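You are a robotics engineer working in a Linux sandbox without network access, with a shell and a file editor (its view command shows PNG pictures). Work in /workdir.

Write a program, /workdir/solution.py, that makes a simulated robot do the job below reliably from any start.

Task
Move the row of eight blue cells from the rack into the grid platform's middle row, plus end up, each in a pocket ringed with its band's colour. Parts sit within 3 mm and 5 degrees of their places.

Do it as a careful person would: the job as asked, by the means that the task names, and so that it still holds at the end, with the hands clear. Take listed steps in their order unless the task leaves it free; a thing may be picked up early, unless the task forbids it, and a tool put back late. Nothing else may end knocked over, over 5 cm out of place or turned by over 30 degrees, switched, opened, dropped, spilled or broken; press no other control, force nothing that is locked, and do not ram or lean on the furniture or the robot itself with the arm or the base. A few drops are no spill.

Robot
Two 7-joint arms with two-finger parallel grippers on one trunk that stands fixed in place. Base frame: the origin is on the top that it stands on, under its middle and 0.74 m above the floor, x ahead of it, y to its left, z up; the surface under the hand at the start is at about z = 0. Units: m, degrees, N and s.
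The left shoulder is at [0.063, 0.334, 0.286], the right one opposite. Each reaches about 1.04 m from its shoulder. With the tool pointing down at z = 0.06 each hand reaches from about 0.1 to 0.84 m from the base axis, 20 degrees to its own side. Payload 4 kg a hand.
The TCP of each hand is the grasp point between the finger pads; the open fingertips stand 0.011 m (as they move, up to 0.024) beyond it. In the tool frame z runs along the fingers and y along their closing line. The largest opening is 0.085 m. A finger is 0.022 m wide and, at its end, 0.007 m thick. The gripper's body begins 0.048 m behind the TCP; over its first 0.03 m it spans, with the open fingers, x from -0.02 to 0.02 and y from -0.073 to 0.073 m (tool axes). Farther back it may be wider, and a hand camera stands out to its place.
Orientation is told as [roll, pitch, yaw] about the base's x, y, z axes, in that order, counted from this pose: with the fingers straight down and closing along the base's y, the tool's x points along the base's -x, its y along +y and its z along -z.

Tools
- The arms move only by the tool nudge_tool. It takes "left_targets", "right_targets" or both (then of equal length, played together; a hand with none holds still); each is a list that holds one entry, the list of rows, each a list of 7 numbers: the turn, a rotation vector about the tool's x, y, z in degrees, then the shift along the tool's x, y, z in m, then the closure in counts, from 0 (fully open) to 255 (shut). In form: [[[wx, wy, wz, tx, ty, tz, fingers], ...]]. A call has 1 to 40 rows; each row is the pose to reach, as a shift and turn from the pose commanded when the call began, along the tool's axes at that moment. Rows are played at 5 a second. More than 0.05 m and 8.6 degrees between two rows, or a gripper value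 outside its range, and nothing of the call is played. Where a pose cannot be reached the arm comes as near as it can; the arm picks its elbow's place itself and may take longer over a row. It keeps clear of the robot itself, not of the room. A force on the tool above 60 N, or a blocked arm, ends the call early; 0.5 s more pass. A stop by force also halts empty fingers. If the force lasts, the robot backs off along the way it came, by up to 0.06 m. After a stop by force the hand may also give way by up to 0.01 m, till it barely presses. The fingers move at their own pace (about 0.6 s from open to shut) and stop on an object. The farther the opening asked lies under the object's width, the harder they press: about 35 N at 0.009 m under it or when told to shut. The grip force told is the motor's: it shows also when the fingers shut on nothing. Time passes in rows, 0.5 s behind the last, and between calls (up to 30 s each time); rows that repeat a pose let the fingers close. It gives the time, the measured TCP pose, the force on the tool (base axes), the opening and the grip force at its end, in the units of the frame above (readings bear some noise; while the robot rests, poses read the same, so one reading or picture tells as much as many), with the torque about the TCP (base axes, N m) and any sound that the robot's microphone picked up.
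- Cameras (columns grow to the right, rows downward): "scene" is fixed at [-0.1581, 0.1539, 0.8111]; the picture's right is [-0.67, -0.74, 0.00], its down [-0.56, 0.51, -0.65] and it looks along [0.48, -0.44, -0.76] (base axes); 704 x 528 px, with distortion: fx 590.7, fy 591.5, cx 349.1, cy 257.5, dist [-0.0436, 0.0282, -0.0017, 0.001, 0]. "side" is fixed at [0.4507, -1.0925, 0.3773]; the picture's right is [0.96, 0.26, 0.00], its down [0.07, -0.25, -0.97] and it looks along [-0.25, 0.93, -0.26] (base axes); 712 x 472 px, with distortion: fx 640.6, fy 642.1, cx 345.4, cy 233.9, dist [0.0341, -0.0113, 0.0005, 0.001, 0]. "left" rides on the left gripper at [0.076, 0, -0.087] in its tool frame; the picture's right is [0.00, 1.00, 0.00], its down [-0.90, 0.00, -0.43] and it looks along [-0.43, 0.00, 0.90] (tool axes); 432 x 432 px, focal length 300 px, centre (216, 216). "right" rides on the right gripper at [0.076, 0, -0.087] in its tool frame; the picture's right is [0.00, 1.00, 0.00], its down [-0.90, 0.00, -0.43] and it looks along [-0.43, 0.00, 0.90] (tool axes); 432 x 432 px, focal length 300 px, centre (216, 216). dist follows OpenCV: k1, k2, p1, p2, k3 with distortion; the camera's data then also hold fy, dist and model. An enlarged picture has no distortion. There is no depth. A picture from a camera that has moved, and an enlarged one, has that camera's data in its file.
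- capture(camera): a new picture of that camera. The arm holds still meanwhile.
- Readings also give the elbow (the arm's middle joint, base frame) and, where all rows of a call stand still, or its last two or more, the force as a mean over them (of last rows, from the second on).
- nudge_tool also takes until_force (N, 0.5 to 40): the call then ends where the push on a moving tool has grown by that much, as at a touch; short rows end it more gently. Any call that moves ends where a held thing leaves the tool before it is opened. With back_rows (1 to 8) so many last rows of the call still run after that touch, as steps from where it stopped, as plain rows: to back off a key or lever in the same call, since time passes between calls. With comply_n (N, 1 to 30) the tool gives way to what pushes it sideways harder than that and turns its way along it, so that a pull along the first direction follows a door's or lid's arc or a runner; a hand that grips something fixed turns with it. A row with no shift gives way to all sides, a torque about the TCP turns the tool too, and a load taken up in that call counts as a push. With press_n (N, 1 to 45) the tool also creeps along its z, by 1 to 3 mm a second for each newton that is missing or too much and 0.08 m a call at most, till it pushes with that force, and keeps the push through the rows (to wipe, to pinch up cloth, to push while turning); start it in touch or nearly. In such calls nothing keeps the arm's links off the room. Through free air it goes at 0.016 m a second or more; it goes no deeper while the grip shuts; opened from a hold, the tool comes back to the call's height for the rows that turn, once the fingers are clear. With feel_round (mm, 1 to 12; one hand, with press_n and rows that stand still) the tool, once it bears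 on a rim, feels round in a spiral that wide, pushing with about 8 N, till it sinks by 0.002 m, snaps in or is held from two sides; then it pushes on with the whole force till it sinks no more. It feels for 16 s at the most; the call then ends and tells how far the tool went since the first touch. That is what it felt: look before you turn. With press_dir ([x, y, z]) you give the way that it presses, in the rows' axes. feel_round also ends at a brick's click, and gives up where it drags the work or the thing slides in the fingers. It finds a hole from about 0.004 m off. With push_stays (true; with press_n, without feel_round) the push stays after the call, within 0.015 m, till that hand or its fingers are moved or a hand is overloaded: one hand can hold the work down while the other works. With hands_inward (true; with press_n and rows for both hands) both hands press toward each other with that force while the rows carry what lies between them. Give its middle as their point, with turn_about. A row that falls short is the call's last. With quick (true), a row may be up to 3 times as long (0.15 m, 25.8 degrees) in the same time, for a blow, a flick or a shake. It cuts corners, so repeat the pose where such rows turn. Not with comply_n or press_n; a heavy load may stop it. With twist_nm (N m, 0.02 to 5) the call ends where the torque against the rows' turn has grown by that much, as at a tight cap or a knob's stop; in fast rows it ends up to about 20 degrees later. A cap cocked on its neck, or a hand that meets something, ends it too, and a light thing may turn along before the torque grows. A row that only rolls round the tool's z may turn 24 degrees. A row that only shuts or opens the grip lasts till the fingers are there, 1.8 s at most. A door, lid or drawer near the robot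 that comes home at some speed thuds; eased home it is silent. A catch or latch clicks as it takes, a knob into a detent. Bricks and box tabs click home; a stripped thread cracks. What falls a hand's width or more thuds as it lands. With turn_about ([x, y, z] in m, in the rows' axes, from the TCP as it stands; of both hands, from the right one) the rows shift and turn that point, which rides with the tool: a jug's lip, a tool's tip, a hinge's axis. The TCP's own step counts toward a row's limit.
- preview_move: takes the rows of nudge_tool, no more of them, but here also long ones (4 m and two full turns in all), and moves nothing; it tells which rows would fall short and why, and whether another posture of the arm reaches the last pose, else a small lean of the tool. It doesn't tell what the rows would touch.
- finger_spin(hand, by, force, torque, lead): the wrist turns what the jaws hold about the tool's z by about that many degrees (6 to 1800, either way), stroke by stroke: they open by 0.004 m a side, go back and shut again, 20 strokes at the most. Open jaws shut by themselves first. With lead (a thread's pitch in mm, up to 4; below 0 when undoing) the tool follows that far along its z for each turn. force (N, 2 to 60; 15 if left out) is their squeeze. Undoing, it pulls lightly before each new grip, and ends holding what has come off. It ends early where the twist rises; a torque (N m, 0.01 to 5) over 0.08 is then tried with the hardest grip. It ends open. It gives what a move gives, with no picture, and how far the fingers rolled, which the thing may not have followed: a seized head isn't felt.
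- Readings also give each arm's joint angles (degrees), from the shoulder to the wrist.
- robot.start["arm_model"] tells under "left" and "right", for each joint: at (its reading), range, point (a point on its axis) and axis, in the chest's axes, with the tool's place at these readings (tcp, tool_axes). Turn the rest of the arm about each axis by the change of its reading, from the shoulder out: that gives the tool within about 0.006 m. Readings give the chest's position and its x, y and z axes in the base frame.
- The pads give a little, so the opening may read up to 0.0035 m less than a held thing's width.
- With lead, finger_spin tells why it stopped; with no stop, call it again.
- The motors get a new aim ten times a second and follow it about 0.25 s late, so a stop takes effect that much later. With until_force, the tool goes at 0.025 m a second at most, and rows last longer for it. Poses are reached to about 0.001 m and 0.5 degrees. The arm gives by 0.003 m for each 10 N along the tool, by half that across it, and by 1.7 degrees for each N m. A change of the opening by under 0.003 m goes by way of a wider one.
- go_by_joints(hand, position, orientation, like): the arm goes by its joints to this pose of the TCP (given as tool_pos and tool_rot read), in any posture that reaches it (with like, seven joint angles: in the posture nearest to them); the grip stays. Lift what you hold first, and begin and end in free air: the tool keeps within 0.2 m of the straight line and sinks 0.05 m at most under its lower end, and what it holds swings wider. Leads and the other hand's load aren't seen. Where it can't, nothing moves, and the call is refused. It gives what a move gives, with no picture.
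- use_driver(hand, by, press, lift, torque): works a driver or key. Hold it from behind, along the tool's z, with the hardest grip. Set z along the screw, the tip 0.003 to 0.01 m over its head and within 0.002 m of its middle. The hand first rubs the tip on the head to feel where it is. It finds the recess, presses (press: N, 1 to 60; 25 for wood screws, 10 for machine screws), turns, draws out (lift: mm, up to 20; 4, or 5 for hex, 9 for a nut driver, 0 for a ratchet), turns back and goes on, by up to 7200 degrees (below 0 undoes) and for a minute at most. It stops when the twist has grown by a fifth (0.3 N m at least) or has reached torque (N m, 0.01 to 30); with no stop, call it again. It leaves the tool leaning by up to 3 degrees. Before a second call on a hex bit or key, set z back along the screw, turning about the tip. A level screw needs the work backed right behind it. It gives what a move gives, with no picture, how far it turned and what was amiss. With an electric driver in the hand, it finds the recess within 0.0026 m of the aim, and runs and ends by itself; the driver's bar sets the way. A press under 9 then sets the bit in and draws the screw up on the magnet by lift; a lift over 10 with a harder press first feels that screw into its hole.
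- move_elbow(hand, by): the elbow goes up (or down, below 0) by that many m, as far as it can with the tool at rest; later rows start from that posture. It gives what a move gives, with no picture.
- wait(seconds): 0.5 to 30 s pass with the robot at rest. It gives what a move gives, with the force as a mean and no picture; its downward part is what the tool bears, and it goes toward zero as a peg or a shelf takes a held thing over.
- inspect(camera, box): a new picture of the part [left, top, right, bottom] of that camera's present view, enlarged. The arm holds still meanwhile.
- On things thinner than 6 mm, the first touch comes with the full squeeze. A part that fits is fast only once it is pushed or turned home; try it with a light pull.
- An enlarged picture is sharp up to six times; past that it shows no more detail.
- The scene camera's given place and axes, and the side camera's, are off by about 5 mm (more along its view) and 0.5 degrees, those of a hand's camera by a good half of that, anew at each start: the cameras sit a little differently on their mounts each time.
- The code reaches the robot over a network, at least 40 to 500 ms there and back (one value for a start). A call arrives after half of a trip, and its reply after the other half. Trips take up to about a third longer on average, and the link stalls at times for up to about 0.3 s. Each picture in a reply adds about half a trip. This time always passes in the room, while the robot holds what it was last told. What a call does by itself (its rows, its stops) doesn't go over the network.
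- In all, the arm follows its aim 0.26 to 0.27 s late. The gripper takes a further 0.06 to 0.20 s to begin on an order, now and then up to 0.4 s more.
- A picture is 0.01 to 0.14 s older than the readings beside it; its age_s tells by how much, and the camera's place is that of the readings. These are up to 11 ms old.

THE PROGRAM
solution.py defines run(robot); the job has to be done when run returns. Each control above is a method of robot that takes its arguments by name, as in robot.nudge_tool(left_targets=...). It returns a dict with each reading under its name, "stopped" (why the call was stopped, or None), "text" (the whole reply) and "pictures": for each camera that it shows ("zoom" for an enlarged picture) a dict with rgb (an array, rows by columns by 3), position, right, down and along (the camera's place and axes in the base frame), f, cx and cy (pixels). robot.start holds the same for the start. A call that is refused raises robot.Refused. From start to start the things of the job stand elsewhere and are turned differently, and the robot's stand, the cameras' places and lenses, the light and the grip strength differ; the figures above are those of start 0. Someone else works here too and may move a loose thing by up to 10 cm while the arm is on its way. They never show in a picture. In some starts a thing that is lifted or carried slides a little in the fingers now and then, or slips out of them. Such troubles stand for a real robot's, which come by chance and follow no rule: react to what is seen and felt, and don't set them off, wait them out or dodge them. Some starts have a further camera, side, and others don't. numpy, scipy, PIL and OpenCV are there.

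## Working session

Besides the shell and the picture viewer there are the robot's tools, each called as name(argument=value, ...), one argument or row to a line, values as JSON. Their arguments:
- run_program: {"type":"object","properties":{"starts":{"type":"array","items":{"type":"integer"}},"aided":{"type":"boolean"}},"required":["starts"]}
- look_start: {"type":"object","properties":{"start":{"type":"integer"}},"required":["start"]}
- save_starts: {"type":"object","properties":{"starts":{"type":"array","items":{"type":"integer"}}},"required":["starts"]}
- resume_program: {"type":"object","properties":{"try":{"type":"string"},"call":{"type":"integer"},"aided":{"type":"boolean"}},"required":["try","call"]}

Start 0 reads:
time: 0.0
left_tool_pos: [0.5411, -0.0513, 0.2883]
left_tool_rot: [0.0, 0.0, 0.0]
left_ft_force: [-0.2, -0.1, 0.0]
left_torque: [-0.02, 0.01, 0.0]
left_gripper_width: 0.0852
left_gripper_force: 0.1
left_joint angles: [38.6, 45.4, 0.9, 41.5, -0.7, 93.1, 142.0]
left_elbow: [0.2957, 0.1471, 0.5803]
right_tool_pos: [0.4609, -0.5609, 0.2571]
right_tool_rot: [-0.1, 0.0, 0.0]
right_ft_force: [-0.2, 0.4, 0.8]
right_torque: [-0.02, 0.01, 0.04]
right_gripper_width: 0.0853
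right_gripper_force: 0.1
right_joint angles: [-9.2, 24.7, 31.2, 87.3, -13.2, 71.6, -137.7]
right_elbow: [0.2365, -0.3629, 0.6667]
chest position: [0.0, -0.0002, 0.2858]
chest axes: [[1.0, 0.0002, 0.0], [-0.0002, 1.0, 0.0], [0.0, 0.0, 1.0]]
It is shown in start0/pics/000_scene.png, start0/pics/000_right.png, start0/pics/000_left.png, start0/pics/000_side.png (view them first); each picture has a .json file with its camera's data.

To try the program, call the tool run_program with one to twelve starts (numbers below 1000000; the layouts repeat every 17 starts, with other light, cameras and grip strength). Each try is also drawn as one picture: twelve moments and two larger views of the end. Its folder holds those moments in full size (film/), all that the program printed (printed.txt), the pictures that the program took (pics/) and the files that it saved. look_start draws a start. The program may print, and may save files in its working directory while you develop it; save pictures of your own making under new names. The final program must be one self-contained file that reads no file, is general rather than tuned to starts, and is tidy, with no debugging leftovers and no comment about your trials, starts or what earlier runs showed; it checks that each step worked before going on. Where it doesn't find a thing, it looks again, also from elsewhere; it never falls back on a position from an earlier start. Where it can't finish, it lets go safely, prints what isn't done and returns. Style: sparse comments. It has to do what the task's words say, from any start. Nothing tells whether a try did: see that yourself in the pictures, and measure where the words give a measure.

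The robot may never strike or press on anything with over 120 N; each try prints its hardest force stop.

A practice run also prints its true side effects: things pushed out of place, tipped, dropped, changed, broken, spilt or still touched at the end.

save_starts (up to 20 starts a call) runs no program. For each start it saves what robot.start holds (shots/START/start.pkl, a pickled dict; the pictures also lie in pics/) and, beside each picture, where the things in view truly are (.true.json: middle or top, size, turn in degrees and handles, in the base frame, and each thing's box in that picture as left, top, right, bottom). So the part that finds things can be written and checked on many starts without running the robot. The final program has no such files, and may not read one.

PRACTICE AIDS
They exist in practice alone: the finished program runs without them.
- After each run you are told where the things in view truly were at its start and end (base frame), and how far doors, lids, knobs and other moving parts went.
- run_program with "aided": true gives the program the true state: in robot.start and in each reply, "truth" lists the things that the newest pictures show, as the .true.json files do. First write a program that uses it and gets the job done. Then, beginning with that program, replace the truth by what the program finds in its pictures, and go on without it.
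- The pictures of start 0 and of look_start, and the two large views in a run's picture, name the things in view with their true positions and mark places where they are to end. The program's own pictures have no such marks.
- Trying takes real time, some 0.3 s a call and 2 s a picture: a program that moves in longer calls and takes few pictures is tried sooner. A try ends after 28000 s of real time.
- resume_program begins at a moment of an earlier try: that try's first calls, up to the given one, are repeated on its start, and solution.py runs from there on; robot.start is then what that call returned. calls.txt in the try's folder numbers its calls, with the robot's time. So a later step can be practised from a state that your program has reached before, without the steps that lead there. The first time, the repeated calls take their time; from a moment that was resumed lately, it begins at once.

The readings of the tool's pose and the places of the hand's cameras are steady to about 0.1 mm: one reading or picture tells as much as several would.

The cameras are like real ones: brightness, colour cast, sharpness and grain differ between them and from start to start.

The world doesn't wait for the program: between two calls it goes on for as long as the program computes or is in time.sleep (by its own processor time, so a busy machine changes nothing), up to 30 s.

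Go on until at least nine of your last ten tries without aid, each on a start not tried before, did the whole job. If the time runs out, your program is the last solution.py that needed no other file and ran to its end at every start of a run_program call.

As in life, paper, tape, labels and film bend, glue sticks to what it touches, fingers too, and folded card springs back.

```bash
cd /workdir; ls -laR . | head -60; nproc; free -g; python3 -V; python3 -c "import numpy, scipy, cv2, PIL; print(numpy.__version__, scipy.__version__, cv2.__version__, PIL.__version__)"
```

```text
.:
total 16
drwxr-xr-x  4 agent agent 4096 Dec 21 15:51 .
drwxr-xr-x 22 root  root  4096 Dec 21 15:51 ..
drwxr-xr-x  2 agent agent 4096 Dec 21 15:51 pics
drwxr-xr-x  3 agent agent 4096 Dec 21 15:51 start0

./pics:
total 8
drwxr-xr-x 2 agent agent 4096 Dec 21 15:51 .
drwxr-xr-x 4 agent agent 4096 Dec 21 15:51 ..

./start0:
total 12
drwxr-xr-x 3 agent agent 4096 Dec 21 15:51 .
drwxr-xr-x 4 agent agent 4096 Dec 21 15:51 ..
drwxr-xr-x 2 agent agent 4096 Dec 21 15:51 pics

./start0/pics:
total 1420
drwxr-xr-x 2 agent agent   4096 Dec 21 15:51 .
drwxr-xr-x 3 agent agent   4096 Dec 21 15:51 ..
-rw-r--r-- 1 agent agent    192 Jan  1  1970 000_left.json
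-rw-r--r-- 1 agent agent 290535 Jan  1  1970 000_left.png
-rw-r--r-- 1 agent agent    198 Jan  1  1970 000_right.json
-rw-r--r-- 1 agent agent 191392 Jan  1  1970 000_right.png
-rw-r--r-- 1 agent agent    277 Jan  1  1970 000_scene.json
-rw-r--r-- 1 agent agent 512330 Jan  1  1970 000_scene.png
-rw-r--r-- 1 agent agent    275 Jan  1  1970 000_side.json
-rw-r--r-- 1 agent agent 426504 Jan  1  1970 000_side.png
2
               total        used        free      shared  buff/cache   available
Mem:               3           0           3           0           0           3
Swap:              0           0           0
Python 3.13.15
2.3.5 1.16.1 4.12.0 12.3.0
```

View /workdir/start0/pics/000_scene.png

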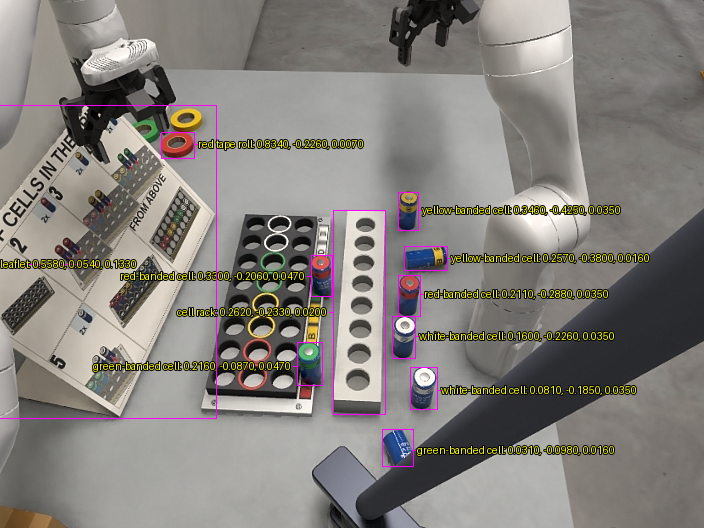

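View /workdir/start0/pics/000_right.png

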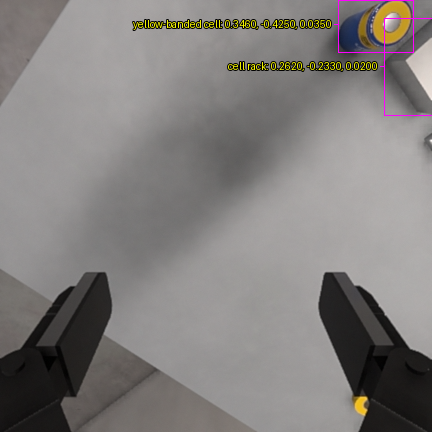

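View /workdir/start0/pics/000_left.png

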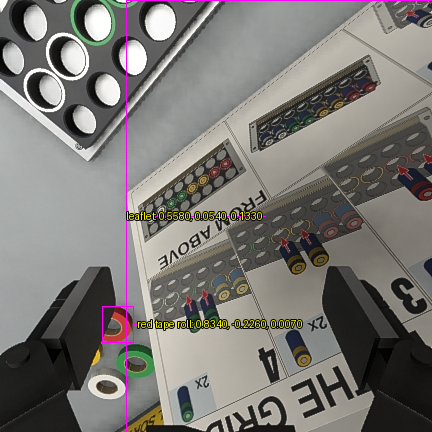

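View /workdir/start0/pics/000_side.png

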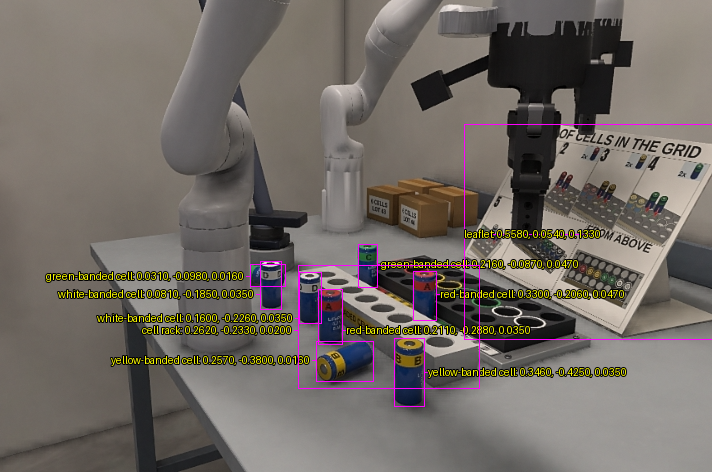

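```bash
cd /workdir; for f in start0/pics/*.json; do echo $f; cat $f; echo; done; ls -la /workdir/pics
```

```text
start0/pics/000_left.json
{"position": [0.4644, -0.0508, 0.375], "right": [-0.0007, 1.0, -0.0], "down": [0.9025, 0.0007, 0.4308], "along": [0.4308, 0.0003, -0.9025], "f": 299.7, "cx": 216.0, "cy": 216.0, "age_s": 0.04}
start0/pics/000_right.json
{"position": [0.3852, -0.5599, 0.3432], "right": [-0.0012, 1.0, -0.0009], "down": [0.9023, 0.0015, 0.4312], "along": [0.4312, -0.0003, -0.9023], "f": 299.7, "cx": 216.0, "cy": 216.0, "age_s": 0.026}
start0/pics/000_scene.json
{"position": [-0.1581, 0.1539, 0.8111], "right": [-0.6681, -0.7441, 0.0], "down": [-0.5643, 0.5067, -0.6518], "along": [0.485, -0.4355, -0.7584], "f": 590.7, "cx": 349.1, "cy": 257.5, "fy": 591.5, "dist": [-0.0436, 0.0282, -0.0017, 0.001, 0], "model": "radial", "age_s": 0.039}
start0/pics/000_side.json
{"position": [0.4507, -1.0925, 0.3773], "right": [0.9647, 0.2634, 0.0], "down": [0.0676, -0.2477, -0.9665], "along": [-0.2546, 0.9324, -0.2567], "f": 640.6, "cx": 345.4, "cy": 233.9, "fy": 642.1, "dist": [0.0341, -0.0113, 0.0005, 0.001, 0], "model": "radial", "age_s": 0.018}
total 8
drwxr-xr-x 2 agent agent 4096 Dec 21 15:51 .
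drwxr-xr-x 4 agent agent 4096 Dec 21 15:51 ..
```

save_starts(
  starts=[0,1,2,3,4,5,6,7,8,9,10,11,12,13,14,15,16],
)

```text
shots/0: start.pkl, pics/000_scene.true.json, pics/000_right.true.json, pics/000_left.true.json, pics/000_side.true.json
shots/1: start.pkl, pics/000_scene.true.json, pics/000_right.true.json, pics/000_left.true.json, pics/000_side.true.json
shots/2: start.pkl, pics/000_scene.true.json, pics/000_right.true.json, pics/000_left.true.json, pics/000_side.true.json
shots/3: start.pkl, pics/000_scene.true.json, pics/000_right.true.json, pics/000_left.true.json, pics/000_side.true.json
shots/4: start.pkl, pics/000_scene.true.json, pics/000_right.true.json, pics/000_left.true.json, pics/000_side.true.json
shots/5: start.pkl, pics/000_scene.true.json, pics/000_right.true.json, pics/000_left.true.json, pics/000_side.true.json
shots/6: start.pkl, pics/000_scene.true.json, pics/000_right.true.json, pics/000_left.true.json, pics/000_side.true.json
shots/7: start.pkl, pics/000_scene.true.json, pics/000_right.true.json, pics/000_left.true.json, pics/000_side.true.json
shots/8: start.pkl, pics/000_scene.true.json, pics/000_right.true.json, pics/000_left.true.json, pics/000_side.true.json
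shots/9: start.pkl, pics/000_scene.true.json, pics/000_right.true.json, pics/000_left.true.json, pics/000_side.true.json
shots/10: start.pkl, pics/000_scene.true.json, pics/000_right.true.json, pics/000_left.true.json, pics/000_side.true.json
shots/11: start.pkl, pics/000_scene.true.json, pics/000_right.true.json, pics/000_left.true.json, pics/000_side.true.json
shots/12: start.pkl, pics/000_scene.true.json, pics/000_right.true.json, pics/000_left.true.json, pics/000_side.true.json
shots/13: start.pkl, pics/000_scene.true.json, pics/000_right.true.json, pics/000_left.true.json, pics/000_side.true.json
shots/14: start.pkl, pics/000_scene.true.json, pics/000_right.true.json, pics/000_left.true.json, pics/000_side.true.json
shots/15: start.pkl, pics/000_scene.true.json, pics/000_right.true.json, pics/000_left.true.json, pics/000_side.true.json
shots/16: start.pkl, pics/000_scene.true.json, pics/000_right.true.json, pics/000_left.true.json, pics/000_side.true.json
```

```bash
cd /workdir; ls shots/0/pics shots/1/pics; cat shots/0/pics/000_scene.true.json; echo; python3 -c "
import pickle
d=pickle.load(open('shots/0/start.pkl','rb'))
for k,v in d.items():
    if k=='pictures':
        for c,p in v.items(): print(c,{a:(b.shape if hasattr(b,'shape') and a=='rgb' else b) for a,b in p.items()})
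    else: print(k,repr(v))
"
```

```text
shots/0/pics:
000_left.json
000_left.png
000_left.true.json
000_right.json
000_right.png
000_right.true.json
000_scene.json
000_scene.png
000_scene.true.json
000_side.json
000_side.png
000_side.true.json

shots/1/pics:
000_left.json
000_left.png
000_left.true.json
000_right.json
000_right.png
000_right.true.json
000_scene.json
000_scene.png
000_scene.true.json
000_side.json
000_side.png
000_side.true.json
{"time_s": 0.0, "things": [{"name": "green-banded cell", "centre": [0.031, -0.098, 0.016], "size": [0.032, 0.032, 0.07], "yaw": 70.0, "tilt": 90, "foot_top_z": [-0.006, 0.038], "box": [382, 429, 413, 466]}, {"name": "red-banded cell", "centre": [0.211, -0.288, 0.035], "size": [0.032, 0.032, 0.07], "yaw": 54.0, "tilt": 0, "foot_top_z": [0.0, 0.071], "box": [398, 275, 420, 316]}, {"name": "white-banded cell", "centre": [0.081, -0.185, 0.035], "size": [0.032, 0.032, 0.07], "yaw": -144.0, "tilt": 0, "foot_top_z": [0.0, 0.071], "box": [410, 367, 437, 409]}, {"name": "yellow-banded cell", "centre": [0.346, -0.425, 0.035], "size": [0.032, 0.032, 0.07], "yaw": 93.0, "tilt": 0, "foot_top_z": [0.0, 0.071], "box": [398, 192, 418, 230]}, {"name": "white-banded cell", "centre": [0.16, -0.226, 0.035], "size": [0.032, 0.032, 0.07], "yaw": 92.0, "tilt": 0, "foot_top_z": [0.0, 0.071], "box": [392, 316, 415, 358]}, {"name": "red-banded cell", "centre": [0.33, -0.206, 0.047], "size": [0.032, 0.032, 0.07], "yaw": -110.0, "tilt": 0, "foot_top_z": [0.012, 0.083], "box": [311, 255, 332, 296]}, {"name": "green-banded cell", "centre": [0.216, -0.087, 0.047], "size": [0.032, 0.032, 0.07], "yaw": 68.0, "tilt": 0, "foot_top_z": [0.012, 0.083], "box": [297, 342, 322, 385]}, {"name": "yellow-banded cell", "centre": [0.257, -0.38, 0.016], "size": [0.032, 0.032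, 0.07], "yaw": -33.0, "tilt": 90, "foot_top_z": [-0.006, 0.038], "box": [404, 246, 447, 270]}, {"name": "leaflet", "centre": [0.558, 0.054, 0.133], "size": [0.42, 0.193, 0.265], "yaw": -53.0, "tilt": 0, "foot_top_z": [0.0, 0.265], "box": [-19, 105, 216, 418]}, {"name": "cell rack", "centre": [0.262, -0.233, 0.02], "size": [0.376, 0.068, 0.04], "yaw": -45.0, "tilt": 0, "foot_top_z": [0.0, 0.04], "box": [333, 210, 385, 414]}, {"name": "red tape roll", "centre": [0.834, -0.226, 0.007], "size": [0.068, 0.068, 0.014], "yaw": -45.0, "tilt": 0, "foot_top_z": [0.0, 0.014], "box": [161, 132, 194, 158]}]}
stopped None
text 'time: 0.0\nleft_tool_pos: [0.5411, -0.0513, 0.2883]\nleft_tool_rot: [0.0, 0.0, 0.0]\nleft_ft_force: [-0.2, -0.1, 0.0]\nleft_torque: [-0.02, 0.01, 0.0]\nleft_gripper_width: 0.0852\nleft_gripper_force: 0.1\nleft_joint angles: [38.6, 45.4, 0.9, 41.5, -0.7, 93.1, 142.0]\nleft_elbow: [0.2957, 0.1471, 0.5803]\nright_tool_pos: [0.4609, -0.5609, 0.2571]\nright_tool_rot: [-0.1, 0.0, 0.0]\nright_ft_force: [-0.2, 0.4, 0.8]\nright_torque: [-0.02, 0.01, 0.04]\nright_gripper_width: 0.0853\nright_gripper_force: 0.1\nright_joint angles: [-9.2, 24.7, 31.2, 87.3, -13.2, 71.6, -137.7]\nright_elbow: [0.2365, -0.3629, 0.6667]\nchest position: [0.0, -0.0002, 0.2858]\nchest axes: [[1.0, 0.0002, 0.0], [-0.0002, 1.0, 0.0], [0.0, 0.0, 1.0]]'
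time 0.0
left_tool_pos [0.5411, -0.0513, 0.2883]
left_tool_rot [0.0, 0.0, 0.0]
left_ft_force [-0.2, -0.1, 0.0]
left_torque [-0.02, 0.01, 0.0]
left_gripper_width 0.0852
left_gripper_force 0.1
left_joint angles [38.6, 45.4, 0.9, 41.5, -0.7, 93.1, 142.0]
left_elbow [0.2957, 0.1471, 0.5803]
right_tool_pos [0.4609, -0.5609, 0.2571]
right_tool_rot [-0.1, 0.0, 0.0]
right_ft_force [-0.2, 0.4, 0.8]
right_torque [-0.02, 0.01, 0.04]
right_gripper_width 0.0853
right_gripper_force 0.1
right_joint angles [-9.2, 24.7, 31.2, 87.3, -13.2, 71.6, -137.7]
right_elbow [0.2365, -0.3629, 0.6667]
chest position [0.0, -0.0002, 0.2858]
chest axes [[1.0, 0.0002, 0.0], [-0.0002, 1.0, 0.0], [0.0, 0.0, 1.0]]
scene {'position': array([-0.1581,  0.1539,  0.8111]), 'right': array([-0.6681, -0.7441,  0.    ]), 'down': array([-0.5643,  0.5067, -0.6518]), 'along': array([ 0.485 , -0.4355, -0.7584]), 'f': 590.7, 'cx': 349.1, 'cy': 257.5, 'fy': 591.5, 'dist': array([-0.0436,  0.0282, -0.0017,  0.001 ,  0.    ]), 'model': 'radial', 'age_s': 0.039, 'rgb': (528, 704, 3)}
right {'position': array([ 0.3852, -0.5599,  0.3432]), 'right': array([-1.2e-03,  1.0e+00, -9.0e-04]), 'down': array([0.9023, 0.0015, 0.4312]), 'along': array([ 4.312e-01, -3.000e-04, -9.023e-01]), 'f': 299.7, 'cx': 216.0, 'cy': 216.0, 'age_s': 0.026, 'rgb': (432, 432, 3)}
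left {'position': array([ 0.4644, -0.0508,  0.375 ]), 'right': array([-7.e-04,  1.e+00, -0.e+00]), 'down': array([9.025e-01, 7.000e-04, 4.308e-01]), 'along': array([ 4.308e-01,  3.000e-04, -9.025e-01]), 'f': 299.7, 'cx': 216.0, 'cy': 216.0, 'age_s': 0.04, 'rgb': (432, 432, 3)}
side {'position': array([ 0.4507, -1.0925,  0.3773]), 'right': array([0.9647, 0.2634, 0.    ]), 'down': array([ 0.0676, -0.2477, -0.9665]), 'along': array([-0.2546,  0.9324, -0.2567]), 'f': 640.6, 'cx': 345.4, 'cy': 233.9, 'fy': 642.1, 'dist': array([ 0.0341, -0.0113,  0.0005,  0.001 ,  0.    ]), 'model': 'radial', 'age_s': 0.018, 'rgb': (472, 712, 3)}
arm_model {'left': {'at': [38.59, 45.42, 0.91, 41.51, -0.65, 93.07, 142.0], 'range': [[-175.0, 175.0], [-126.0, 126.0], [-175.0, 175.0], [2.0, 145.0], [-175.0, 175.0], [-117.0, 117.0], [-175.0, 175.0]], 'point': [[0.06, 0.33, -0.1283], [0.0634, 0.3342, 0.0], [0.1845, 0.2457, 0.1477], [0.2977, 0.1472, 0.2953], [0.4578, 0.0141, 0.3064], [0.5411, -0.0511, 0.3121], [0.541, -0.0513, 0.1446]], 'axis': [[0.0, 0.0, -1.0], [0.6237, 0.7816, 0.0], [0.5568, -0.4443, 0.7019], [0.6149, 0.7885, 0.0114], [0.7871, -0.6145, 0.0536], [0.6154, 0.7882, 0.0], [0.0001, 0.0, -1.0]], 'slides': [False, False, False, False, False, False, False], 'tcp': [0.541, -0.0513, 0.0026], 'tool_axes': [[-1.0, -0.0002, -0.0001], [-0.0002, 1.0, 0.0], [0.0001, 0.0, -1.0]]}, 'right': {'at': [-9.22, 24.71, 31.23, 87.28, -13.16, 71.65, -137.7], 'range': [[-175.0, 175.0], [-126.0, 126.0], [-175.0, 175.0], [2.0, 145.0], [-175.0, 175.0], [-117.0, 117.0], [-175.0, 175.0]], 'point': [[0.06, -0.33, -0.1283], [0.0591, -0.3353, 0.0], [0.1449, -0.3557, 0.1912], [0.2356, -0.3649, 0.3809], [0.3858, -0.4931, 0.3141], [0.4604, -0.5606, 0.2808], [0.4605, -0.5607, 0.1134]], 'axis': [[0.0, 0.0, 1.0], [0.1603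, 0.9871, 0.0], [-0.4126, 0.067, -0.9084], [0.6019, 0.7686, -0.2167], [-0.7025, 0.6387, 0.3139], [0.6726, 0.74, -0.0006], [-0.0003, 0.0011, 1.0]], 'slides': [False, False, False, False, False, False, False], 'tcp': [0.4606, -0.5609, -0.0287], 'tool_axes': [[-1.0, -0.0006, -0.0003], [-0.0006, 1.0, -0.0011], [0.0003, -0.0011, -1.0]]}}
```

```bash
cd /workdir; mkdir -p dev view; cat > dev/montage.py <<'E'
import pickle,sys,numpy as np,cv2
def load(s): return pickle.load(open(f'/workdir/shots/{s}/start.pkl','rb'))
if __name__=='__main__':
    for g,ss in enumerate([range(0,6),range(6,12),range(12,17)]):
        ims=[]
        for s in ss:
            im=load(s)['pictures']['scene']['rgb'].copy()
            im=cv2.resize(im,(704,528))
            cv2.putText(im,str(s),(10,30),0,1,(255,0,0),2)
            ims.append(im)
        while len(ims)<6: ims.append(np.zeros_like(ims[0]))
        m=np.vstack([np.hstack(ims[i:i+2]) for i in (0,2,4)])
        cv2.imwrite(f'/workdir/view/m{g}.png',m[...,::-1])
E
python3 dev/montage.py; python3 - <<'E'
import json,pickle,glob
for s in range(17):
    d=pickle.load(open(f'/workdir/shots/{s}/start.pkl','rb'))
    print('==',s,list(d['pictures']),d['left_tool_pos'],d['left_tool_rot'],d['right_tool_pos'],d['right_tool_rot'],d['chest position'],d['pictures']['scene']['position'],d['pictures']['scene']['rgb'].shape,d['pictures']['left']['rgb'].shape,d['pictures']['left']['f'])
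    seen={}
    for f in glob.glob(f'/workdir/shots/{s}/pics/*.true.json'):
        for t in json.load(open(f))['things']:
            seen[(t['name'],tuple(t['centre']))]=t
    for k in sorted(seen):
        t=seen[k]; print('  ',t['name'],t['centre'],t['size'],t['yaw'],t['tilt'],t['foot_top_z'],{a:b for a,b in t.items() if a not in('name','centre','size','yaw','tilt','foot_top_z','box')} or '')
E
```

```text
== 0 ['scene', 'right', 'left', 'side'] [0.5411, -0.0513, 0.2883] [0.0, 0.0, 0.0] [0.4609, -0.5609, 0.2571] [-0.1, 0.0, 0.0] [0.0, -0.0002, 0.2858] [-0.1581  0.1539  0.8111] (528, 704, 3) (432, 432, 3) 299.7
   cell rack [0.262, -0.233, 0.02] [0.376, 0.068, 0.04] -45.0 0 [0.0, 0.04] 
   green-banded cell [0.031, -0.098, 0.016] [0.032, 0.032, 0.07] 70.0 90 [-0.006, 0.038] 
   green-banded cell [0.216, -0.087, 0.047] [0.032, 0.032, 0.07] 68.0 0 [0.012, 0.083] 
   leaflet [0.558, 0.054, 0.133] [0.42, 0.193, 0.265] -53.0 0 [0.0, 0.265] 
   red tape roll [0.834, -0.226, 0.007] [0.068, 0.068, 0.014] -45.0 0 [0.0, 0.014] 
   red-banded cell [0.211, -0.288, 0.035] [0.032, 0.032, 0.07] 54.0 0 [0.0, 0.071] 
   red-banded cell [0.33, -0.206, 0.047] [0.032, 0.032, 0.07] -110.0 0 [0.012, 0.083] 
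   white-banded cell [0.081, -0.185, 0.035] [0.032, 0.032, 0.07] -144.0 0 [0.0, 0.071] 
   white-banded cell [0.16, -0.226, 0.035] [0.032, 0.032, 0.07] 92.0 0 [0.0, 0.071] 
   yellow-banded cell [0.257, -0.38, 0.016] [0.032, 0.032, 0.07] -33.0 90 [-0.006, 0.038] 
   yellow-banded cell [0.346, -0.425, 0.035] [0.032, 0.032, 0.07] 93.0 0 [0.0, 0.071] 
== 1 ['scene', 'right', 'left', 'side'] [0.4349, 0.4518, 0.3569] [0.0, 0.0, 0.0] [0.3762, -0.0095, 0.3171] [0.0, 0.0, 0.0] [0.0, 0.0001, 0.2858] [-0.6683  0.3429  0.9505] (528, 704, 3) (432, 432, 3) 299.7
   cell rack [0.3, 0.131, 0.02] [0.376, 0.068, 0.04] -180.0 0 [0.0, 0.04] 
   green-banded cell [0.348, 0.08, 0.044] [0.032, 0.032, 0.07] 162.0 31 [0.003, 0.085] 
   green-banded cell [0.43, 0.081, 0.044] [0.032, 0.032, 0.07] 42.0 29 [0.002, 0.086] 
   leaflet [0.415, -0.3, 0.133] [0.42, 0.193, 0.265] -163.0 0 [0.0, 0.265] 
   red-banded cell [0.265, 0.224, 0.035] [0.032, 0.032, 0.07] -38.0 0 [0.0, 0.071] 
   red-banded cell [0.538, 0.173, 0.035] [0.032, 0.032, 0.07] 59.0 0 [0.0, 0.071] 
   white-banded cell [0.078, 0.196, 0.035] [0.032, 0.032, 0.07] -109.0 0 [0.0, 0.071] 
   white-banded cell [0.184, 0.217, 0.035] [0.032, 0.032, 0.07] -169.0 0 [0.0, 0.071] 
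   yellow-banded cell [0.259, 0.063, 0.047] [0.032, 0.032, 0.07] -77.0 0 [0.012, 0.083] 
   yellow-banded cell [0.344, 0.184, 0.035] [0.032, 0.032, 0.07] 42.0 0 [0.0, 0.071] 
== 2 ['scene', 'right', 'left', 'side'] [0.4596, -0.0145, 0.3574] [0.2, 0.1, 0.0] [0.5167, -0.5105, 0.2915] [0.0, 0.0, 0.0] [-0.0001, 0.0002, 0.2858] [ 0.9349 -0.5574  0.6981] (528, 704, 3) (432, 432, 3) 299.7
   cell rack [0.3, -0.131, 0.02] [0.376, 0.068, 0.04] 0.0 0 [0.0, 0.04] 
   green-banded cell [0.189, -0.229, 0.035] [0.032, 0.032, 0.07] -125.0 0 [0.0, 0.071] 
   green-banded cell [0.259, -0.229, 0.035] [0.032, 0.032, 0.07] 123.0 0 [0.0, 0.071] 
   leaflet [0.426, 0.23, 0.133] [0.42, 0.193, 0.265] -2.0 0 [0.0, 0.265] 
   red-banded cell [0.328, -0.226, 0.035] [0.032, 0.032, 0.07] -14.0 0 [0.0, 0.071] 
   red-banded cell [0.39, -0.194, 0.035] [0.032, 0.032, 0.07] 104.0 0 [0.0, 0.071] 
   white-banded cell [0.218, -0.06, 0.047] [0.032, 0.032, 0.07] 73.0 0 [0.012, 0.083] 
   white-banded cell [0.391, -0.081, 0.044] [0.032, 0.032, 0.07] 80.0 26 [0.004, 0.083] 
   yellow-banded cell [0.308, -0.08, 0.044] [0.032, 0.032, 0.07] -95.0 28 [0.005, 0.083] 
   yellow-banded cell [0.503, -0.191, 0.035] [0.032, 0.032, 0.07] 13.0 0 [0.0, 0.071] 
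== 3 ['scene', 'right', 'left', 'side'] [0.4698, 0.5876, 0.2639] [0.0, 0.0, 0.0] [0.3747, 0.0341, 0.322] [0.1, 0.0, 0.0] [-0.0001, 0.0, 0.2858] [0.7686 0.5944 0.8028] (528, 704, 3) (432, 432, 3) 299.7
   cell rack [0.261, 0.304, 0.02] [0.376, 0.068, 0.04] -135.0 0 [0.0, 0.04] 
   green-banded cell [0.24, 0.212, 0.044] [0.032, 0.032, 0.07] 65.0 33 [0.003, 0.085] 
   green-banded cell [0.314, 0.263, 0.047] [0.032, 0.032, 0.07] 36.0 0 [0.012, 0.083] 
   leaflet [0.574, 0.04, 0.133] [0.42, 0.193, 0.265] -140.0 0 [0.0, 0.265] 
   red tape roll [0.269, -0.269, 0.007] [0.068, 0.068, 0.014] -135.0 0 [0.0, 0.014] 
   red-banded cell [0.191, 0.346, 0.035] [0.032, 0.032, 0.07] -153.0 0 [0.0, 0.071] 
   red-banded cell [0.272, 0.402, 0.035] [0.032, 0.032, 0.07] 118.0 0 [0.0, 0.071] 
   white-banded cell [0.177, 0.116, 0.047] [0.032, 0.032, 0.07] 114.0 0 [0.012, 0.083] 
   white-banded cell [0.442, 0.422, 0.035] [0.032, 0.032, 0.07] -1.0 0 [0.0, 0.071] 
   yellow-banded cell [0.149, 0.306, 0.035] [0.032, 0.032, 0.07] -41.0 0 [0.0, 0.071] 
   yellow-banded cell [0.339, 0.504, 0.035] [0.032, 0.032, 0.07] -73.0 0 [0.0, 0.071] 
== 4 ['scene', 'right', 'left', 'side'] [0.5012, 0.5566, 0.2486] [0.0, 0.0, 0.0] [0.3762, 0.0015, 0.3208] [0.0, 0.0, 0.0] [-0.0001, 0.0, 0.2858] [-0.2558  0.1233  0.8007] (528, 704, 3) (432, 432, 3) 299.7
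   cell rack [0.332, 0.304, 0.02] [0.376, 0.068, 0.04] -135.0 0 [0.0, 0.04] 
   green-banded cell [0.159, 0.196, 0.035] [0.032, 0.032, 0.07] -23.0 0 [0.0, 0.071] 
   green-banded cell [0.339, 0.43, 0.035] [0.032, 0.032, 0.07] 89.0 0 [0.0, 0.071] 
   leaflet [0.631, -0.037, 0.133] [0.42, 0.193, 0.265] -124.0 0 [0.0, 0.265] 
   red tape roll [0.339, -0.269, 0.007] [0.068, 0.068, 0.014] -135.0 0 [0.0, 0.014] 
   red-banded cell [0.301, 0.358, 0.035] [0.032, 0.032, 0.07] 59.0 0 [0.0, 0.071] 
   red-banded cell [0.355, 0.256, 0.045] [0.032, 0.032, 0.07] -129.0 35 [0.005, 0.084] 
   white-banded cell [0.277, 0.179, 0.044] [0.032, 0.032, 0.07] 59.0 29 [0.003, 0.084] 
   white-banded cell [0.422, 0.298, 0.047] [0.032, 0.032, 0.07] -97.0 0 [0.012, 0.083] 
   yellow-banded cell [0.213, 0.309, 0.035] [0.032, 0.032, 0.07] -117.0 0 [0.0, 0.071] 
   yellow-banded cell [0.409, 0.472, 0.035] [0.032, 0.032, 0.07] -37.0 0 [0.0, 0.071] 
== 5 ['scene', 'right', 'left', 'side'] [0.4321, 0.4544, 0.3381] [0.0, -0.1, 0.1] [0.373, 0.0482, 0.3082] [0.0, -0.1, 0.0] [-0.0001, -0.0, 0.2857] [-0.2555  0.1593  0.8706] (528, 704, 3) (432, 432, 3) 299.7
   cell rack [0.262, 0.233, 0.02] [0.376, 0.068, 0.04] -135.0 0 [0.0, 0.04] 
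   green-banded cell [0.062, 0.11, 0.035] [0.032, 0.032, 0.07] -88.0 0 [0.0, 0.071] 
   green-banded cell [0.44, 0.354, 0.035] [0.032, 0.032, 0.07] -52.0 0 [0.0, 0.071] 
   leaflet [0.53, -0.15, 0.133] [0.42, 0.193, 0.265] -138.0 0 [0.0, 0.265] 
   red-banded cell [0.261, 0.313, 0.035] [0.032, 0.032, 0.07] 60.0 0 [0.0, 0.071] 
   red-banded cell [0.279, 0.149, 0.047] [0.032, 0.032, 0.07] 169.0 0 [0.012, 0.083] 
   white-banded cell [0.223, 0.276, 0.035] [0.032, 0.032, 0.07] 141.0 0 [0.0, 0.071] 
   white-banded cell [0.397, 0.397, 0.035] [0.032, 0.032, 0.07] 28.0 0 [0.0, 0.071] 
   yellow-banded cell [0.151, 0.206, 0.035] [0.032, 0.032, 0.07] 45.0 0 [0.0, 0.071] 
   yellow-banded cell [0.293, 0.373, 0.035] [0.032, 0.032, 0.07] 51.0 0 [0.0, 0.071] 
== 6 ['scene', 'right', 'left', 'side'] [0.5351, -0.0948, 0.2638] [0.0, 0.0, 0.0] [0.4474, -0.505, 0.3041] [0.0, 0.0, 0.0] [0.0, 0.0001, 0.2858] [ 0.8856 -0.7457  0.599 ] (528, 704, 3) (432, 432, 3) 299.7
   cell rack [0.35, -0.181, 0.02] [0.376, 0.068, 0.04] 0.0 0 [0.0, 0.04] 
   green-banded cell [0.165, -0.131, 0.043] [0.032, 0.032, 0.07] -39.0 25 [0.002, 0.085] 
   green-banded cell [0.245, -0.268, 0.035] [0.032, 0.032, 0.07] -161.0 0 [0.0, 0.071] 
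   leaflet [0.445, 0.217, 0.133] [0.42, 0.193, 0.265] -2.0 0 [0.0, 0.265] 
   red-banded cell [0.424, -0.13, 0.044] [0.032, 0.032, 0.07] -16.0 30 [0.003, 0.085] 
   red-banded cell [0.47, -0.27, 0.035] [0.032, 0.032, 0.07] 76.0 0 [0.0, 0.071] 
   white-banded cell [0.187, -0.261, 0.035] [0.032, 0.032, 0.07] -143.0 0 [0.0, 0.071] 
   white-banded cell [0.266, -0.131, 0.044] [0.032, 0.032, 0.07] -81.0 28 [0.004, 0.083] 
   yellow-banded cell [0.348, -0.109, 0.047] [0.032, 0.032, 0.07] 56.0 0 [0.012, 0.083] 
   yellow-banded cell [0.378, -0.278, 0.035] [0.032, 0.032, 0.07] 68.0 0 [0.0, 0.071] 
== 7 ['scene', 'right', 'left', 'side'] [0.4159, 0.3503, 0.3114] [0.0, -0.1, 0.0] [0.3762, -0.0104, 0.3253] [0.0, 0.0, 0.0] [-0.0, 0.0001, 0.2855] [0.9373 0.4861 0.7181] (528, 704, 3) (432, 432, 3) 299.7
   cell rack [0.4, 0.181, 0.02] [0.376, 0.068, 0.04] 180.0 0 [0.0, 0.04] 
   green-banded cell [0.229, 0.131, 0.043] [0.032, 0.032, 0.07] -101.0 21 [0.004, 0.083] 
   green-banded cell [0.611, 0.177, 0.035] [0.032, 0.032, 0.07] -144.0 0 [0.0, 0.071] 
   leaflet [0.464, -0.225, 0.133] [0.42, 0.193, 0.265] -180.0 0 [0.0, 0.265] 
   red-banded cell [0.421, 0.113, 0.047] [0.032, 0.032, 0.07] -158.0 0 [0.012, 0.083] 
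   red-banded cell [0.548, 0.243, 0.035] [0.032, 0.032, 0.07] -52.0 0 [0.0, 0.071] 
   white-banded cell [0.177, 0.163, 0.035] [0.032, 0.032, 0.07] 94.0 0 [0.0, 0.071] 
   white-banded cell [0.347, 0.131, 0.044] [0.032, 0.032, 0.07] -167.0 25 [0.003, 0.084] 
   yellow-banded cell [0.16, 0.231, 0.035] [0.032, 0.032, 0.07] 164.0 0 [0.0, 0.071] 
   yellow-banded cell [0.479, 0.254, 0.035] [0.032, 0.032, 0.07] 97.0 0 [0.0, 0.071] 
== 8 ['scene', 'right', 'left', 'side'] [0.5396, -0.0643, 0.3248] [0.0, 0.0, 0.0] [0.3836, -0.3845, 0.3022] [0.0, 0.0, 0.0] [0.0001, 0.0003, 0.2859] [ 0.8664 -0.6156  0.7396] (528, 704, 3) (432, 432, 3) 299.7
   cell rack [0.35, -0.181, 0.02] [0.376, 0.068, 0.04] 0.0 0 [0.0, 0.04] 
   green-banded cell [0.281, -0.131, 0.044] [0.032, 0.032, 0.07] 114.0 27 [0.003, 0.085] 
   green-banded cell [0.54, -0.237, 0.035] [0.032, 0.032, 0.07] -123.0 0 [0.0, 0.071] 
   leaflet [0.437, 0.198, 0.133] [0.42, 0.193, 0.265] 6.0 0 [0.0, 0.265] 
   red-banded cell [0.221, -0.131, 0.044] [0.032, 0.032, 0.07] 45.0 28 [0.002, 0.085] 
   red-banded cell [0.407, -0.254, 0.035] [0.032, 0.032, 0.07] 99.0 0 [0.0, 0.071] 
   white-banded cell [0.142, -0.138, 0.035] [0.032, 0.032, 0.07] 62.0 0 [0.0, 0.071] 
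   white-banded cell [0.176, -0.246, 0.035] [0.032, 0.032, 0.07] 66.0 0 [0.0, 0.071] 
   yellow-banded cell [0.274, -0.266, 0.035] [0.032, 0.032, 0.07] -16.0 0 [0.0, 0.071] 
   yellow-banded cell [0.461, -0.274, 0.035] [0.032, 0.032, 0.07] -75.0 0 [0.0, 0.071] 
== 9 ['scene', 'right', 'left', 'side'] [0.5434, 0.002, 0.3014] [0.0, 0.0, 0.0] [0.43, -0.4448, 0.3479] [0.0, -0.1, 0.0] [-0.0001, -0.0, 0.2857] [ 1.0345 -0.3298  0.6411] (528, 704, 3) (432, 432, 3) 299.7
   cell rack [0.3, -0.13, 0.02] [0.376, 0.068, 0.04] 0.0 0 [0.0, 0.04] 
   green-banded cell [0.075, -0.099, 0.035] [0.032, 0.032, 0.07] 116.0 0 [0.0, 0.071] 
   green-banded cell [0.236, -0.08, 0.044] [0.032, 0.032, 0.07] -58.0 23 [0.003, 0.085] 
   leaflet [0.418, 0.347, 0.133] [0.42, 0.193, 0.265] -5.0 0 [0.0, 0.265] 
   red tape roll [0.7, 0.28, 0.007] [0.068, 0.068, 0.014] 0.0 0 [0.0, 0.014] 
   red-banded cell [0.286, -0.211, 0.035] [0.032, 0.032, 0.07] 36.0 0 [0.0, 0.071] 
   red-banded cell [0.51, -0.157, 0.035] [0.032, 0.032, 0.07] 30.0 0 [0.0, 0.071] 
   white-banded cell [0.091, -0.203, 0.035] [0.032, 0.032, 0.07] 48.0 0 [0.0, 0.071] 
   white-banded cell [0.339, -0.063, 0.047] [0.032, 0.032, 0.07] -96.0 0 [0.012, 0.083] 
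   yellow-banded cell [0.37, -0.202, 0.035] [0.032, 0.032, 0.07] 155.0 0 [0.0, 0.071] 
   yellow-banded cell [0.454, -0.13, 0.053] [0.032, 0.032, 0.07] 14.0 0 [0.018, 0.089] 
== 10 ['scene', 'right', 'left', 'side'] [0.4102, 0.4228, 0.3258] [0.0, 0.0, 0.0] [0.4586, -0.0335, 0.257] [0.0, 0.0, 0.0] [-0.0002, 0.0001, 0.2859] [1.0878 0.3769 0.6913] (528, 704, 3) (432, 432, 3) 299.7
   cell rack [0.4, 0.181, 0.02] [0.376, 0.068, 0.04] 180.0 0 [0.0, 0.04] 
   green-banded cell [0.517, 0.273, 0.035] [0.032, 0.032, 0.07] 18.0 0 [0.0, 0.071] 
   green-banded cell [0.643, 0.211, 0.035] [0.032, 0.032, 0.07] 44.0 0 [0.0, 0.071] 
   leaflet [0.427, -0.244, 0.133] [0.42, 0.193, 0.265] 177.0 0 [0.0, 0.265] 
   red-banded cell [0.263, 0.238, 0.035] [0.032, 0.032, 0.07] 43.0 0 [0.0, 0.071] 
   red-banded cell [0.28, 0.131, 0.044] [0.032, 0.032, 0.07] 103.0 30 [0.004, 0.084] 
   white-banded cell [0.426, 0.131, 0.044] [0.032, 0.032, 0.07] 100.0 27 [0.004, 0.083] 
   white-banded cell [0.574, 0.257, 0.035] [0.032, 0.032, 0.07] -120.0 0 [0.0, 0.071] 
   yellow-banded cell [0.401, 0.249, 0.035] [0.032, 0.032, 0.07] -174.0 0 [0.0, 0.071] 
   yellow-banded cell [0.489, 0.131, 0.044] [0.032, 0.032, 0.07] -59.0 26 [0.002, 0.085] 
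== 11 ['scene', 'right', 'left', 'side'] [0.4474, 0.4393, 0.355] [0.0, 0.0, 0.0] [0.374, 0.0408, 0.2732] [0.0, 0.0, 0.0] [0.0, -0.0001, 0.2858] [0.9473 0.3507 0.756 ] (528, 704, 3) (432, 432, 3) 299.7
   cell rack [0.3, 0.13, 0.02] [0.376, 0.068, 0.04] 180.0 0 [0.0, 0.04] 
   green-banded cell [0.082, 0.135, 0.035] [0.032, 0.032, 0.07] -40.0 0 [0.0, 0.071] 
   green-banded cell [0.354, 0.061, 0.047] [0.032, 0.032, 0.07] -155.0 0 [0.012, 0.083] 
   leaflet [0.393, -0.341, 0.133] [0.42, 0.193, 0.265] -177.0 0 [0.0, 0.265] 
   red-banded cell [0.396, 0.225, 0.035] [0.032, 0.032, 0.07] -105.0 0 [0.0, 0.071] 
   red-banded cell [0.505, 0.151, 0.035] [0.032, 0.032, 0.07] -5.0 0 [0.0, 0.071] 
   white-banded cell [0.144, 0.215, 0.035] [0.032, 0.032, 0.07] 51.0 0 [0.0, 0.071] 
   white-banded cell [0.343, 0.222, 0.035] [0.032, 0.032, 0.07] 8.0 0 [0.0, 0.071] 
   yellow-banded cell [0.154, 0.057, 0.047] [0.032, 0.032, 0.07] 33.0 0 [0.012, 0.083] 
   yellow-banded cell [0.281, 0.184, 0.035] [0.032, 0.032, 0.07] -84.0 0 [0.0, 0.071] 
== 12 ['scene', 'right', 'left', 'side'] [0.4436, 0.4829, 0.3464] [0.0, 0.0, 0.0] [0.3741, 0.039, 0.3253] [0.0, 0.0, 0.0] [-0.0001, 0.0001, 0.2858] [0.9947 0.3041 0.7919] (528, 704, 3) (432, 432, 3) 299.7
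   cell rack [0.35, 0.181, 0.02] [0.376, 0.068, 0.04] 180.0 0 [0.0, 0.04] 
   green-banded cell [0.37, 0.277, 0.035] [0.032, 0.032, 0.07] -71.0 0 [0.0, 0.071] 
   green-banded cell [0.426, 0.239, 0.035] [0.032, 0.032, 0.07] -40.0 0 [0.0, 0.071] 
   leaflet [0.418, -0.239, 0.133] [0.42, 0.193, 0.265] 169.0 0 [0.0, 0.265] 
   red-banded cell [0.515, 0.265, 0.035] [0.032, 0.032, 0.07] 86.0 0 [0.0, 0.071] 
   red-banded cell [0.564, 0.139, 0.035] [0.032, 0.032, 0.07] 61.0 0 [0.0, 0.071] 
   white-banded cell [0.136, 0.245, 0.035] [0.032, 0.032, 0.07] 7.0 0 [0.0, 0.071] 
   white-banded cell [0.161, 0.131, 0.043] [0.032, 0.032, 0.07] -30.0 21 [0.003, 0.084] 
   yellow-banded cell [0.27, 0.131, 0.044] [0.032, 0.032, 0.07] -24.0 24 [0.003, 0.084] 
   yellow-banded cell [0.275, 0.247, 0.035] [0.032, 0.032, 0.07] -128.0 0 [0.0, 0.071] 
== 13 ['scene', 'right', 'left', 'side'] [0.3756, -0.0232, 0.3487] [0.0, 0.0, 0.0] [0.4716, -0.6075, 0.2857] [-0.1, 0.0, 0.0] [-0.0001, 0.0001, 0.2858] [ 0.2263 -0.9745  0.7657] (528, 704, 3) (432, 432, 3) 299.7
   cell rack [0.262, -0.233, 0.02] [0.376, 0.068, 0.04] -45.0 0 [0.0, 0.04] 
   green-banded cell [0.274, -0.337, 0.035] [0.032, 0.032, 0.07] 54.0 0 [0.0, 0.071] 
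   green-banded cell [0.312, -0.39, 0.035] [0.032, 0.032, 0.07] -157.0 0 [0.0, 0.071] 
   leaflet [0.555, 0.119, 0.133] [0.42, 0.193, 0.265] -56.0 0 [0.0, 0.265] 
   red-banded cell [0.118, -0.162, 0.035] [0.032, 0.032, 0.07] -50.0 0 [0.0, 0.071] 
   red-banded cell [0.247, -0.149, 0.044] [0.032, 0.032, 0.07] 110.0 28 [0.003, 0.085] 
   white-banded cell [0.213, -0.267, 0.035] [0.032, 0.032, 0.07] 75.0 0 [0.0, 0.071] 
   white-banded cell [0.436, -0.411, 0.035] [0.032, 0.032, 0.07] -95.0 0 [0.0, 0.071] 
   yellow-banded cell [0.092, -0.051, 0.035] [0.032, 0.032, 0.07] 47.0 0 [0.0, 0.071] 
   yellow-banded cell [0.371, -0.342, 0.053] [0.032, 0.032, 0.07] -31.0 0 [0.018, 0.089] 
== 14 ['scene', 'right', 'left', 'side'] [0.4225, 0.5048, 0.3562] [0.0, 0.0, 0.0] [0.3736, 0.0448, 0.3564] [0.1, 0.0, 0.0] [0.0001, -0.0001, 0.286] [0.755  1.3025 0.765 ] (528, 704, 3) (432, 432, 3) 299.7
   cell rack [0.332, 0.304, 0.02] [0.376, 0.068, 0.04] -135.0 0 [0.0, 0.04] 
   green-banded cell [0.156, 0.262, 0.035] [0.032, 0.032, 0.07] 51.0 0 [0.0, 0.071] 
   green-banded cell [0.523, 0.46, 0.035] [0.032, 0.032, 0.07] -75.0 0 [0.0, 0.071] 
   leaflet [0.621, 0.01, 0.133] [0.42, 0.193, 0.265] -127.0 0 [0.0, 0.265] 
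   red-banded cell [0.328, 0.393, 0.035] [0.032, 0.032, 0.07] 111.0 0 [0.0, 0.071] 
   red-banded cell [0.395, 0.21, 0.047] [0.032, 0.032, 0.07] -175.0 0 [0.012, 0.083] 
   white-banded cell [0.207, 0.308, 0.035] [0.032, 0.032, 0.07] 58.0 0 [0.0, 0.071] 
   white-banded cell [0.275, 0.327, 0.035] [0.032, 0.032, 0.07] -64.0 0 [0.0, 0.071] 
   yellow-banded cell [0.143, 0.195, 0.035] [0.032, 0.032, 0.07] -55.0 0 [0.0, 0.071] 
   yellow-banded cell [0.459, 0.36, 0.044] [0.032, 0.032, 0.07] 82.0 29 [0.002, 0.086] 
== 15 ['scene', 'right', 'left', 'side'] [0.5903, 0.0834, 0.2675] [0.0, 0.0, 0.0] [0.4496, -0.4372, 0.3244] [0.0, -0.1, 0.0] [-0.0001, -0.0, 0.2858] [ 0.761  -0.4726  0.865 ] (528, 704, 3) (432, 432, 3) 299.7
   cell rack [0.3, -0.13, 0.02] [0.376, 0.068, 0.04] 0.0 0 [0.0, 0.04] 
   green tape roll [0.74, 0.365, 0.007] [0.068, 0.068, 0.014] 0.0 0 [0.0, 0.014] 
   green-banded cell [0.161, -0.062, 0.047] [0.032, 0.032, 0.07] -120.0 0 [0.012, 0.083] 
   green-banded cell [0.269, -0.207, 0.035] [0.032, 0.032, 0.07] -132.0 0 [0.0, 0.071] 
   leaflet [0.427, 0.228, 0.133] [0.42, 0.193, 0.265] -1.0 0 [0.0, 0.265] 
   red tape roll [0.7, 0.28, 0.007] [0.068, 0.068, 0.014] 0.0 0 [0.0, 0.014] 
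   red-banded cell [0.361, -0.204, 0.035] [0.032, 0.032, 0.07] -54.0 0 [0.0, 0.071] 
   red-banded cell [0.46, -0.205, 0.035] [0.032, 0.032, 0.07] -137.0 0 [0.0, 0.071] 
   white tape roll [0.825, 0.365, 0.007] [0.068, 0.068, 0.014] 0.0 0 [0.0, 0.014] 
   white-banded cell [0.037, -0.075, 0.016] [0.032, 0.032, 0.07] -75.0 90 [-0.002, 0.034] 
   white-banded cell [0.417, -0.08, 0.044] [0.032, 0.032, 0.07] 167.0 33 [0.004, 0.085] 
   yellow tape roll [0.785, 0.28, 0.007] [0.068, 0.068, 0.014] 0.0 0 [0.0, 0.014] 
   yellow-banded cell [0.293, -0.058, 0.047] [0.032, 0.032, 0.07] -117.0 0 [0.012, 0.083] 
   yellow-banded cell [0.53, -0.189, 0.035] [0.032, 0.032, 0.07] 51.0 0 [0.0, 0.071] 
== 16 ['scene', 'right', 'left', 'side'] [0.4837, 0.6135, 0.2597] [0.0, 0.0, 0.0] [0.3736, 0.0449, 0.2885] [0.0, 0.0, 0.0] [0.0, 0.0001, 0.2859] [0.9348 0.4536 0.8595] (528, 704, 3) (432, 432, 3) 299.7
   cell rack [0.35, 0.18, 0.02] [0.376, 0.068, 0.04] -180.0 0 [0.0, 0.04] 
   green-banded cell [0.384, 0.271, 0.035] [0.032, 0.032, 0.07] 153.0 0 [0.0, 0.071] 
   green-banded cell [0.537, 0.259, 0.035] [0.032, 0.032, 0.07] -33.0 0 [0.0, 0.071] 
   leaflet [0.403, -0.232, 0.133] [0.42, 0.193, 0.265] 170.0 0 [0.0, 0.265] 
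   red-banded cell [0.155, 0.243, 0.035] [0.032, 0.032, 0.07] -129.0 0 [0.0, 0.071] 
   red-banded cell [0.292, 0.109, 0.047] [0.032, 0.032, 0.07] 145.0 0 [0.012, 0.083] 
   white-banded cell [0.215, 0.251, 0.035] [0.032, 0.032, 0.07] -160.0 0 [0.0, 0.071] 
   white-banded cell [0.473, 0.256, 0.035] [0.032, 0.032, 0.07] 98.0 0 [0.0, 0.071] 
   yellow-banded cell [0.2, 0.114, 0.047] [0.032, 0.032, 0.07] -117.0 0 [0.012, 0.083] 
   yellow-banded cell [0.318, 0.243, 0.035] [0.032, 0.032, 0.07] 24.0 0 [0.0, 0.071] 
```

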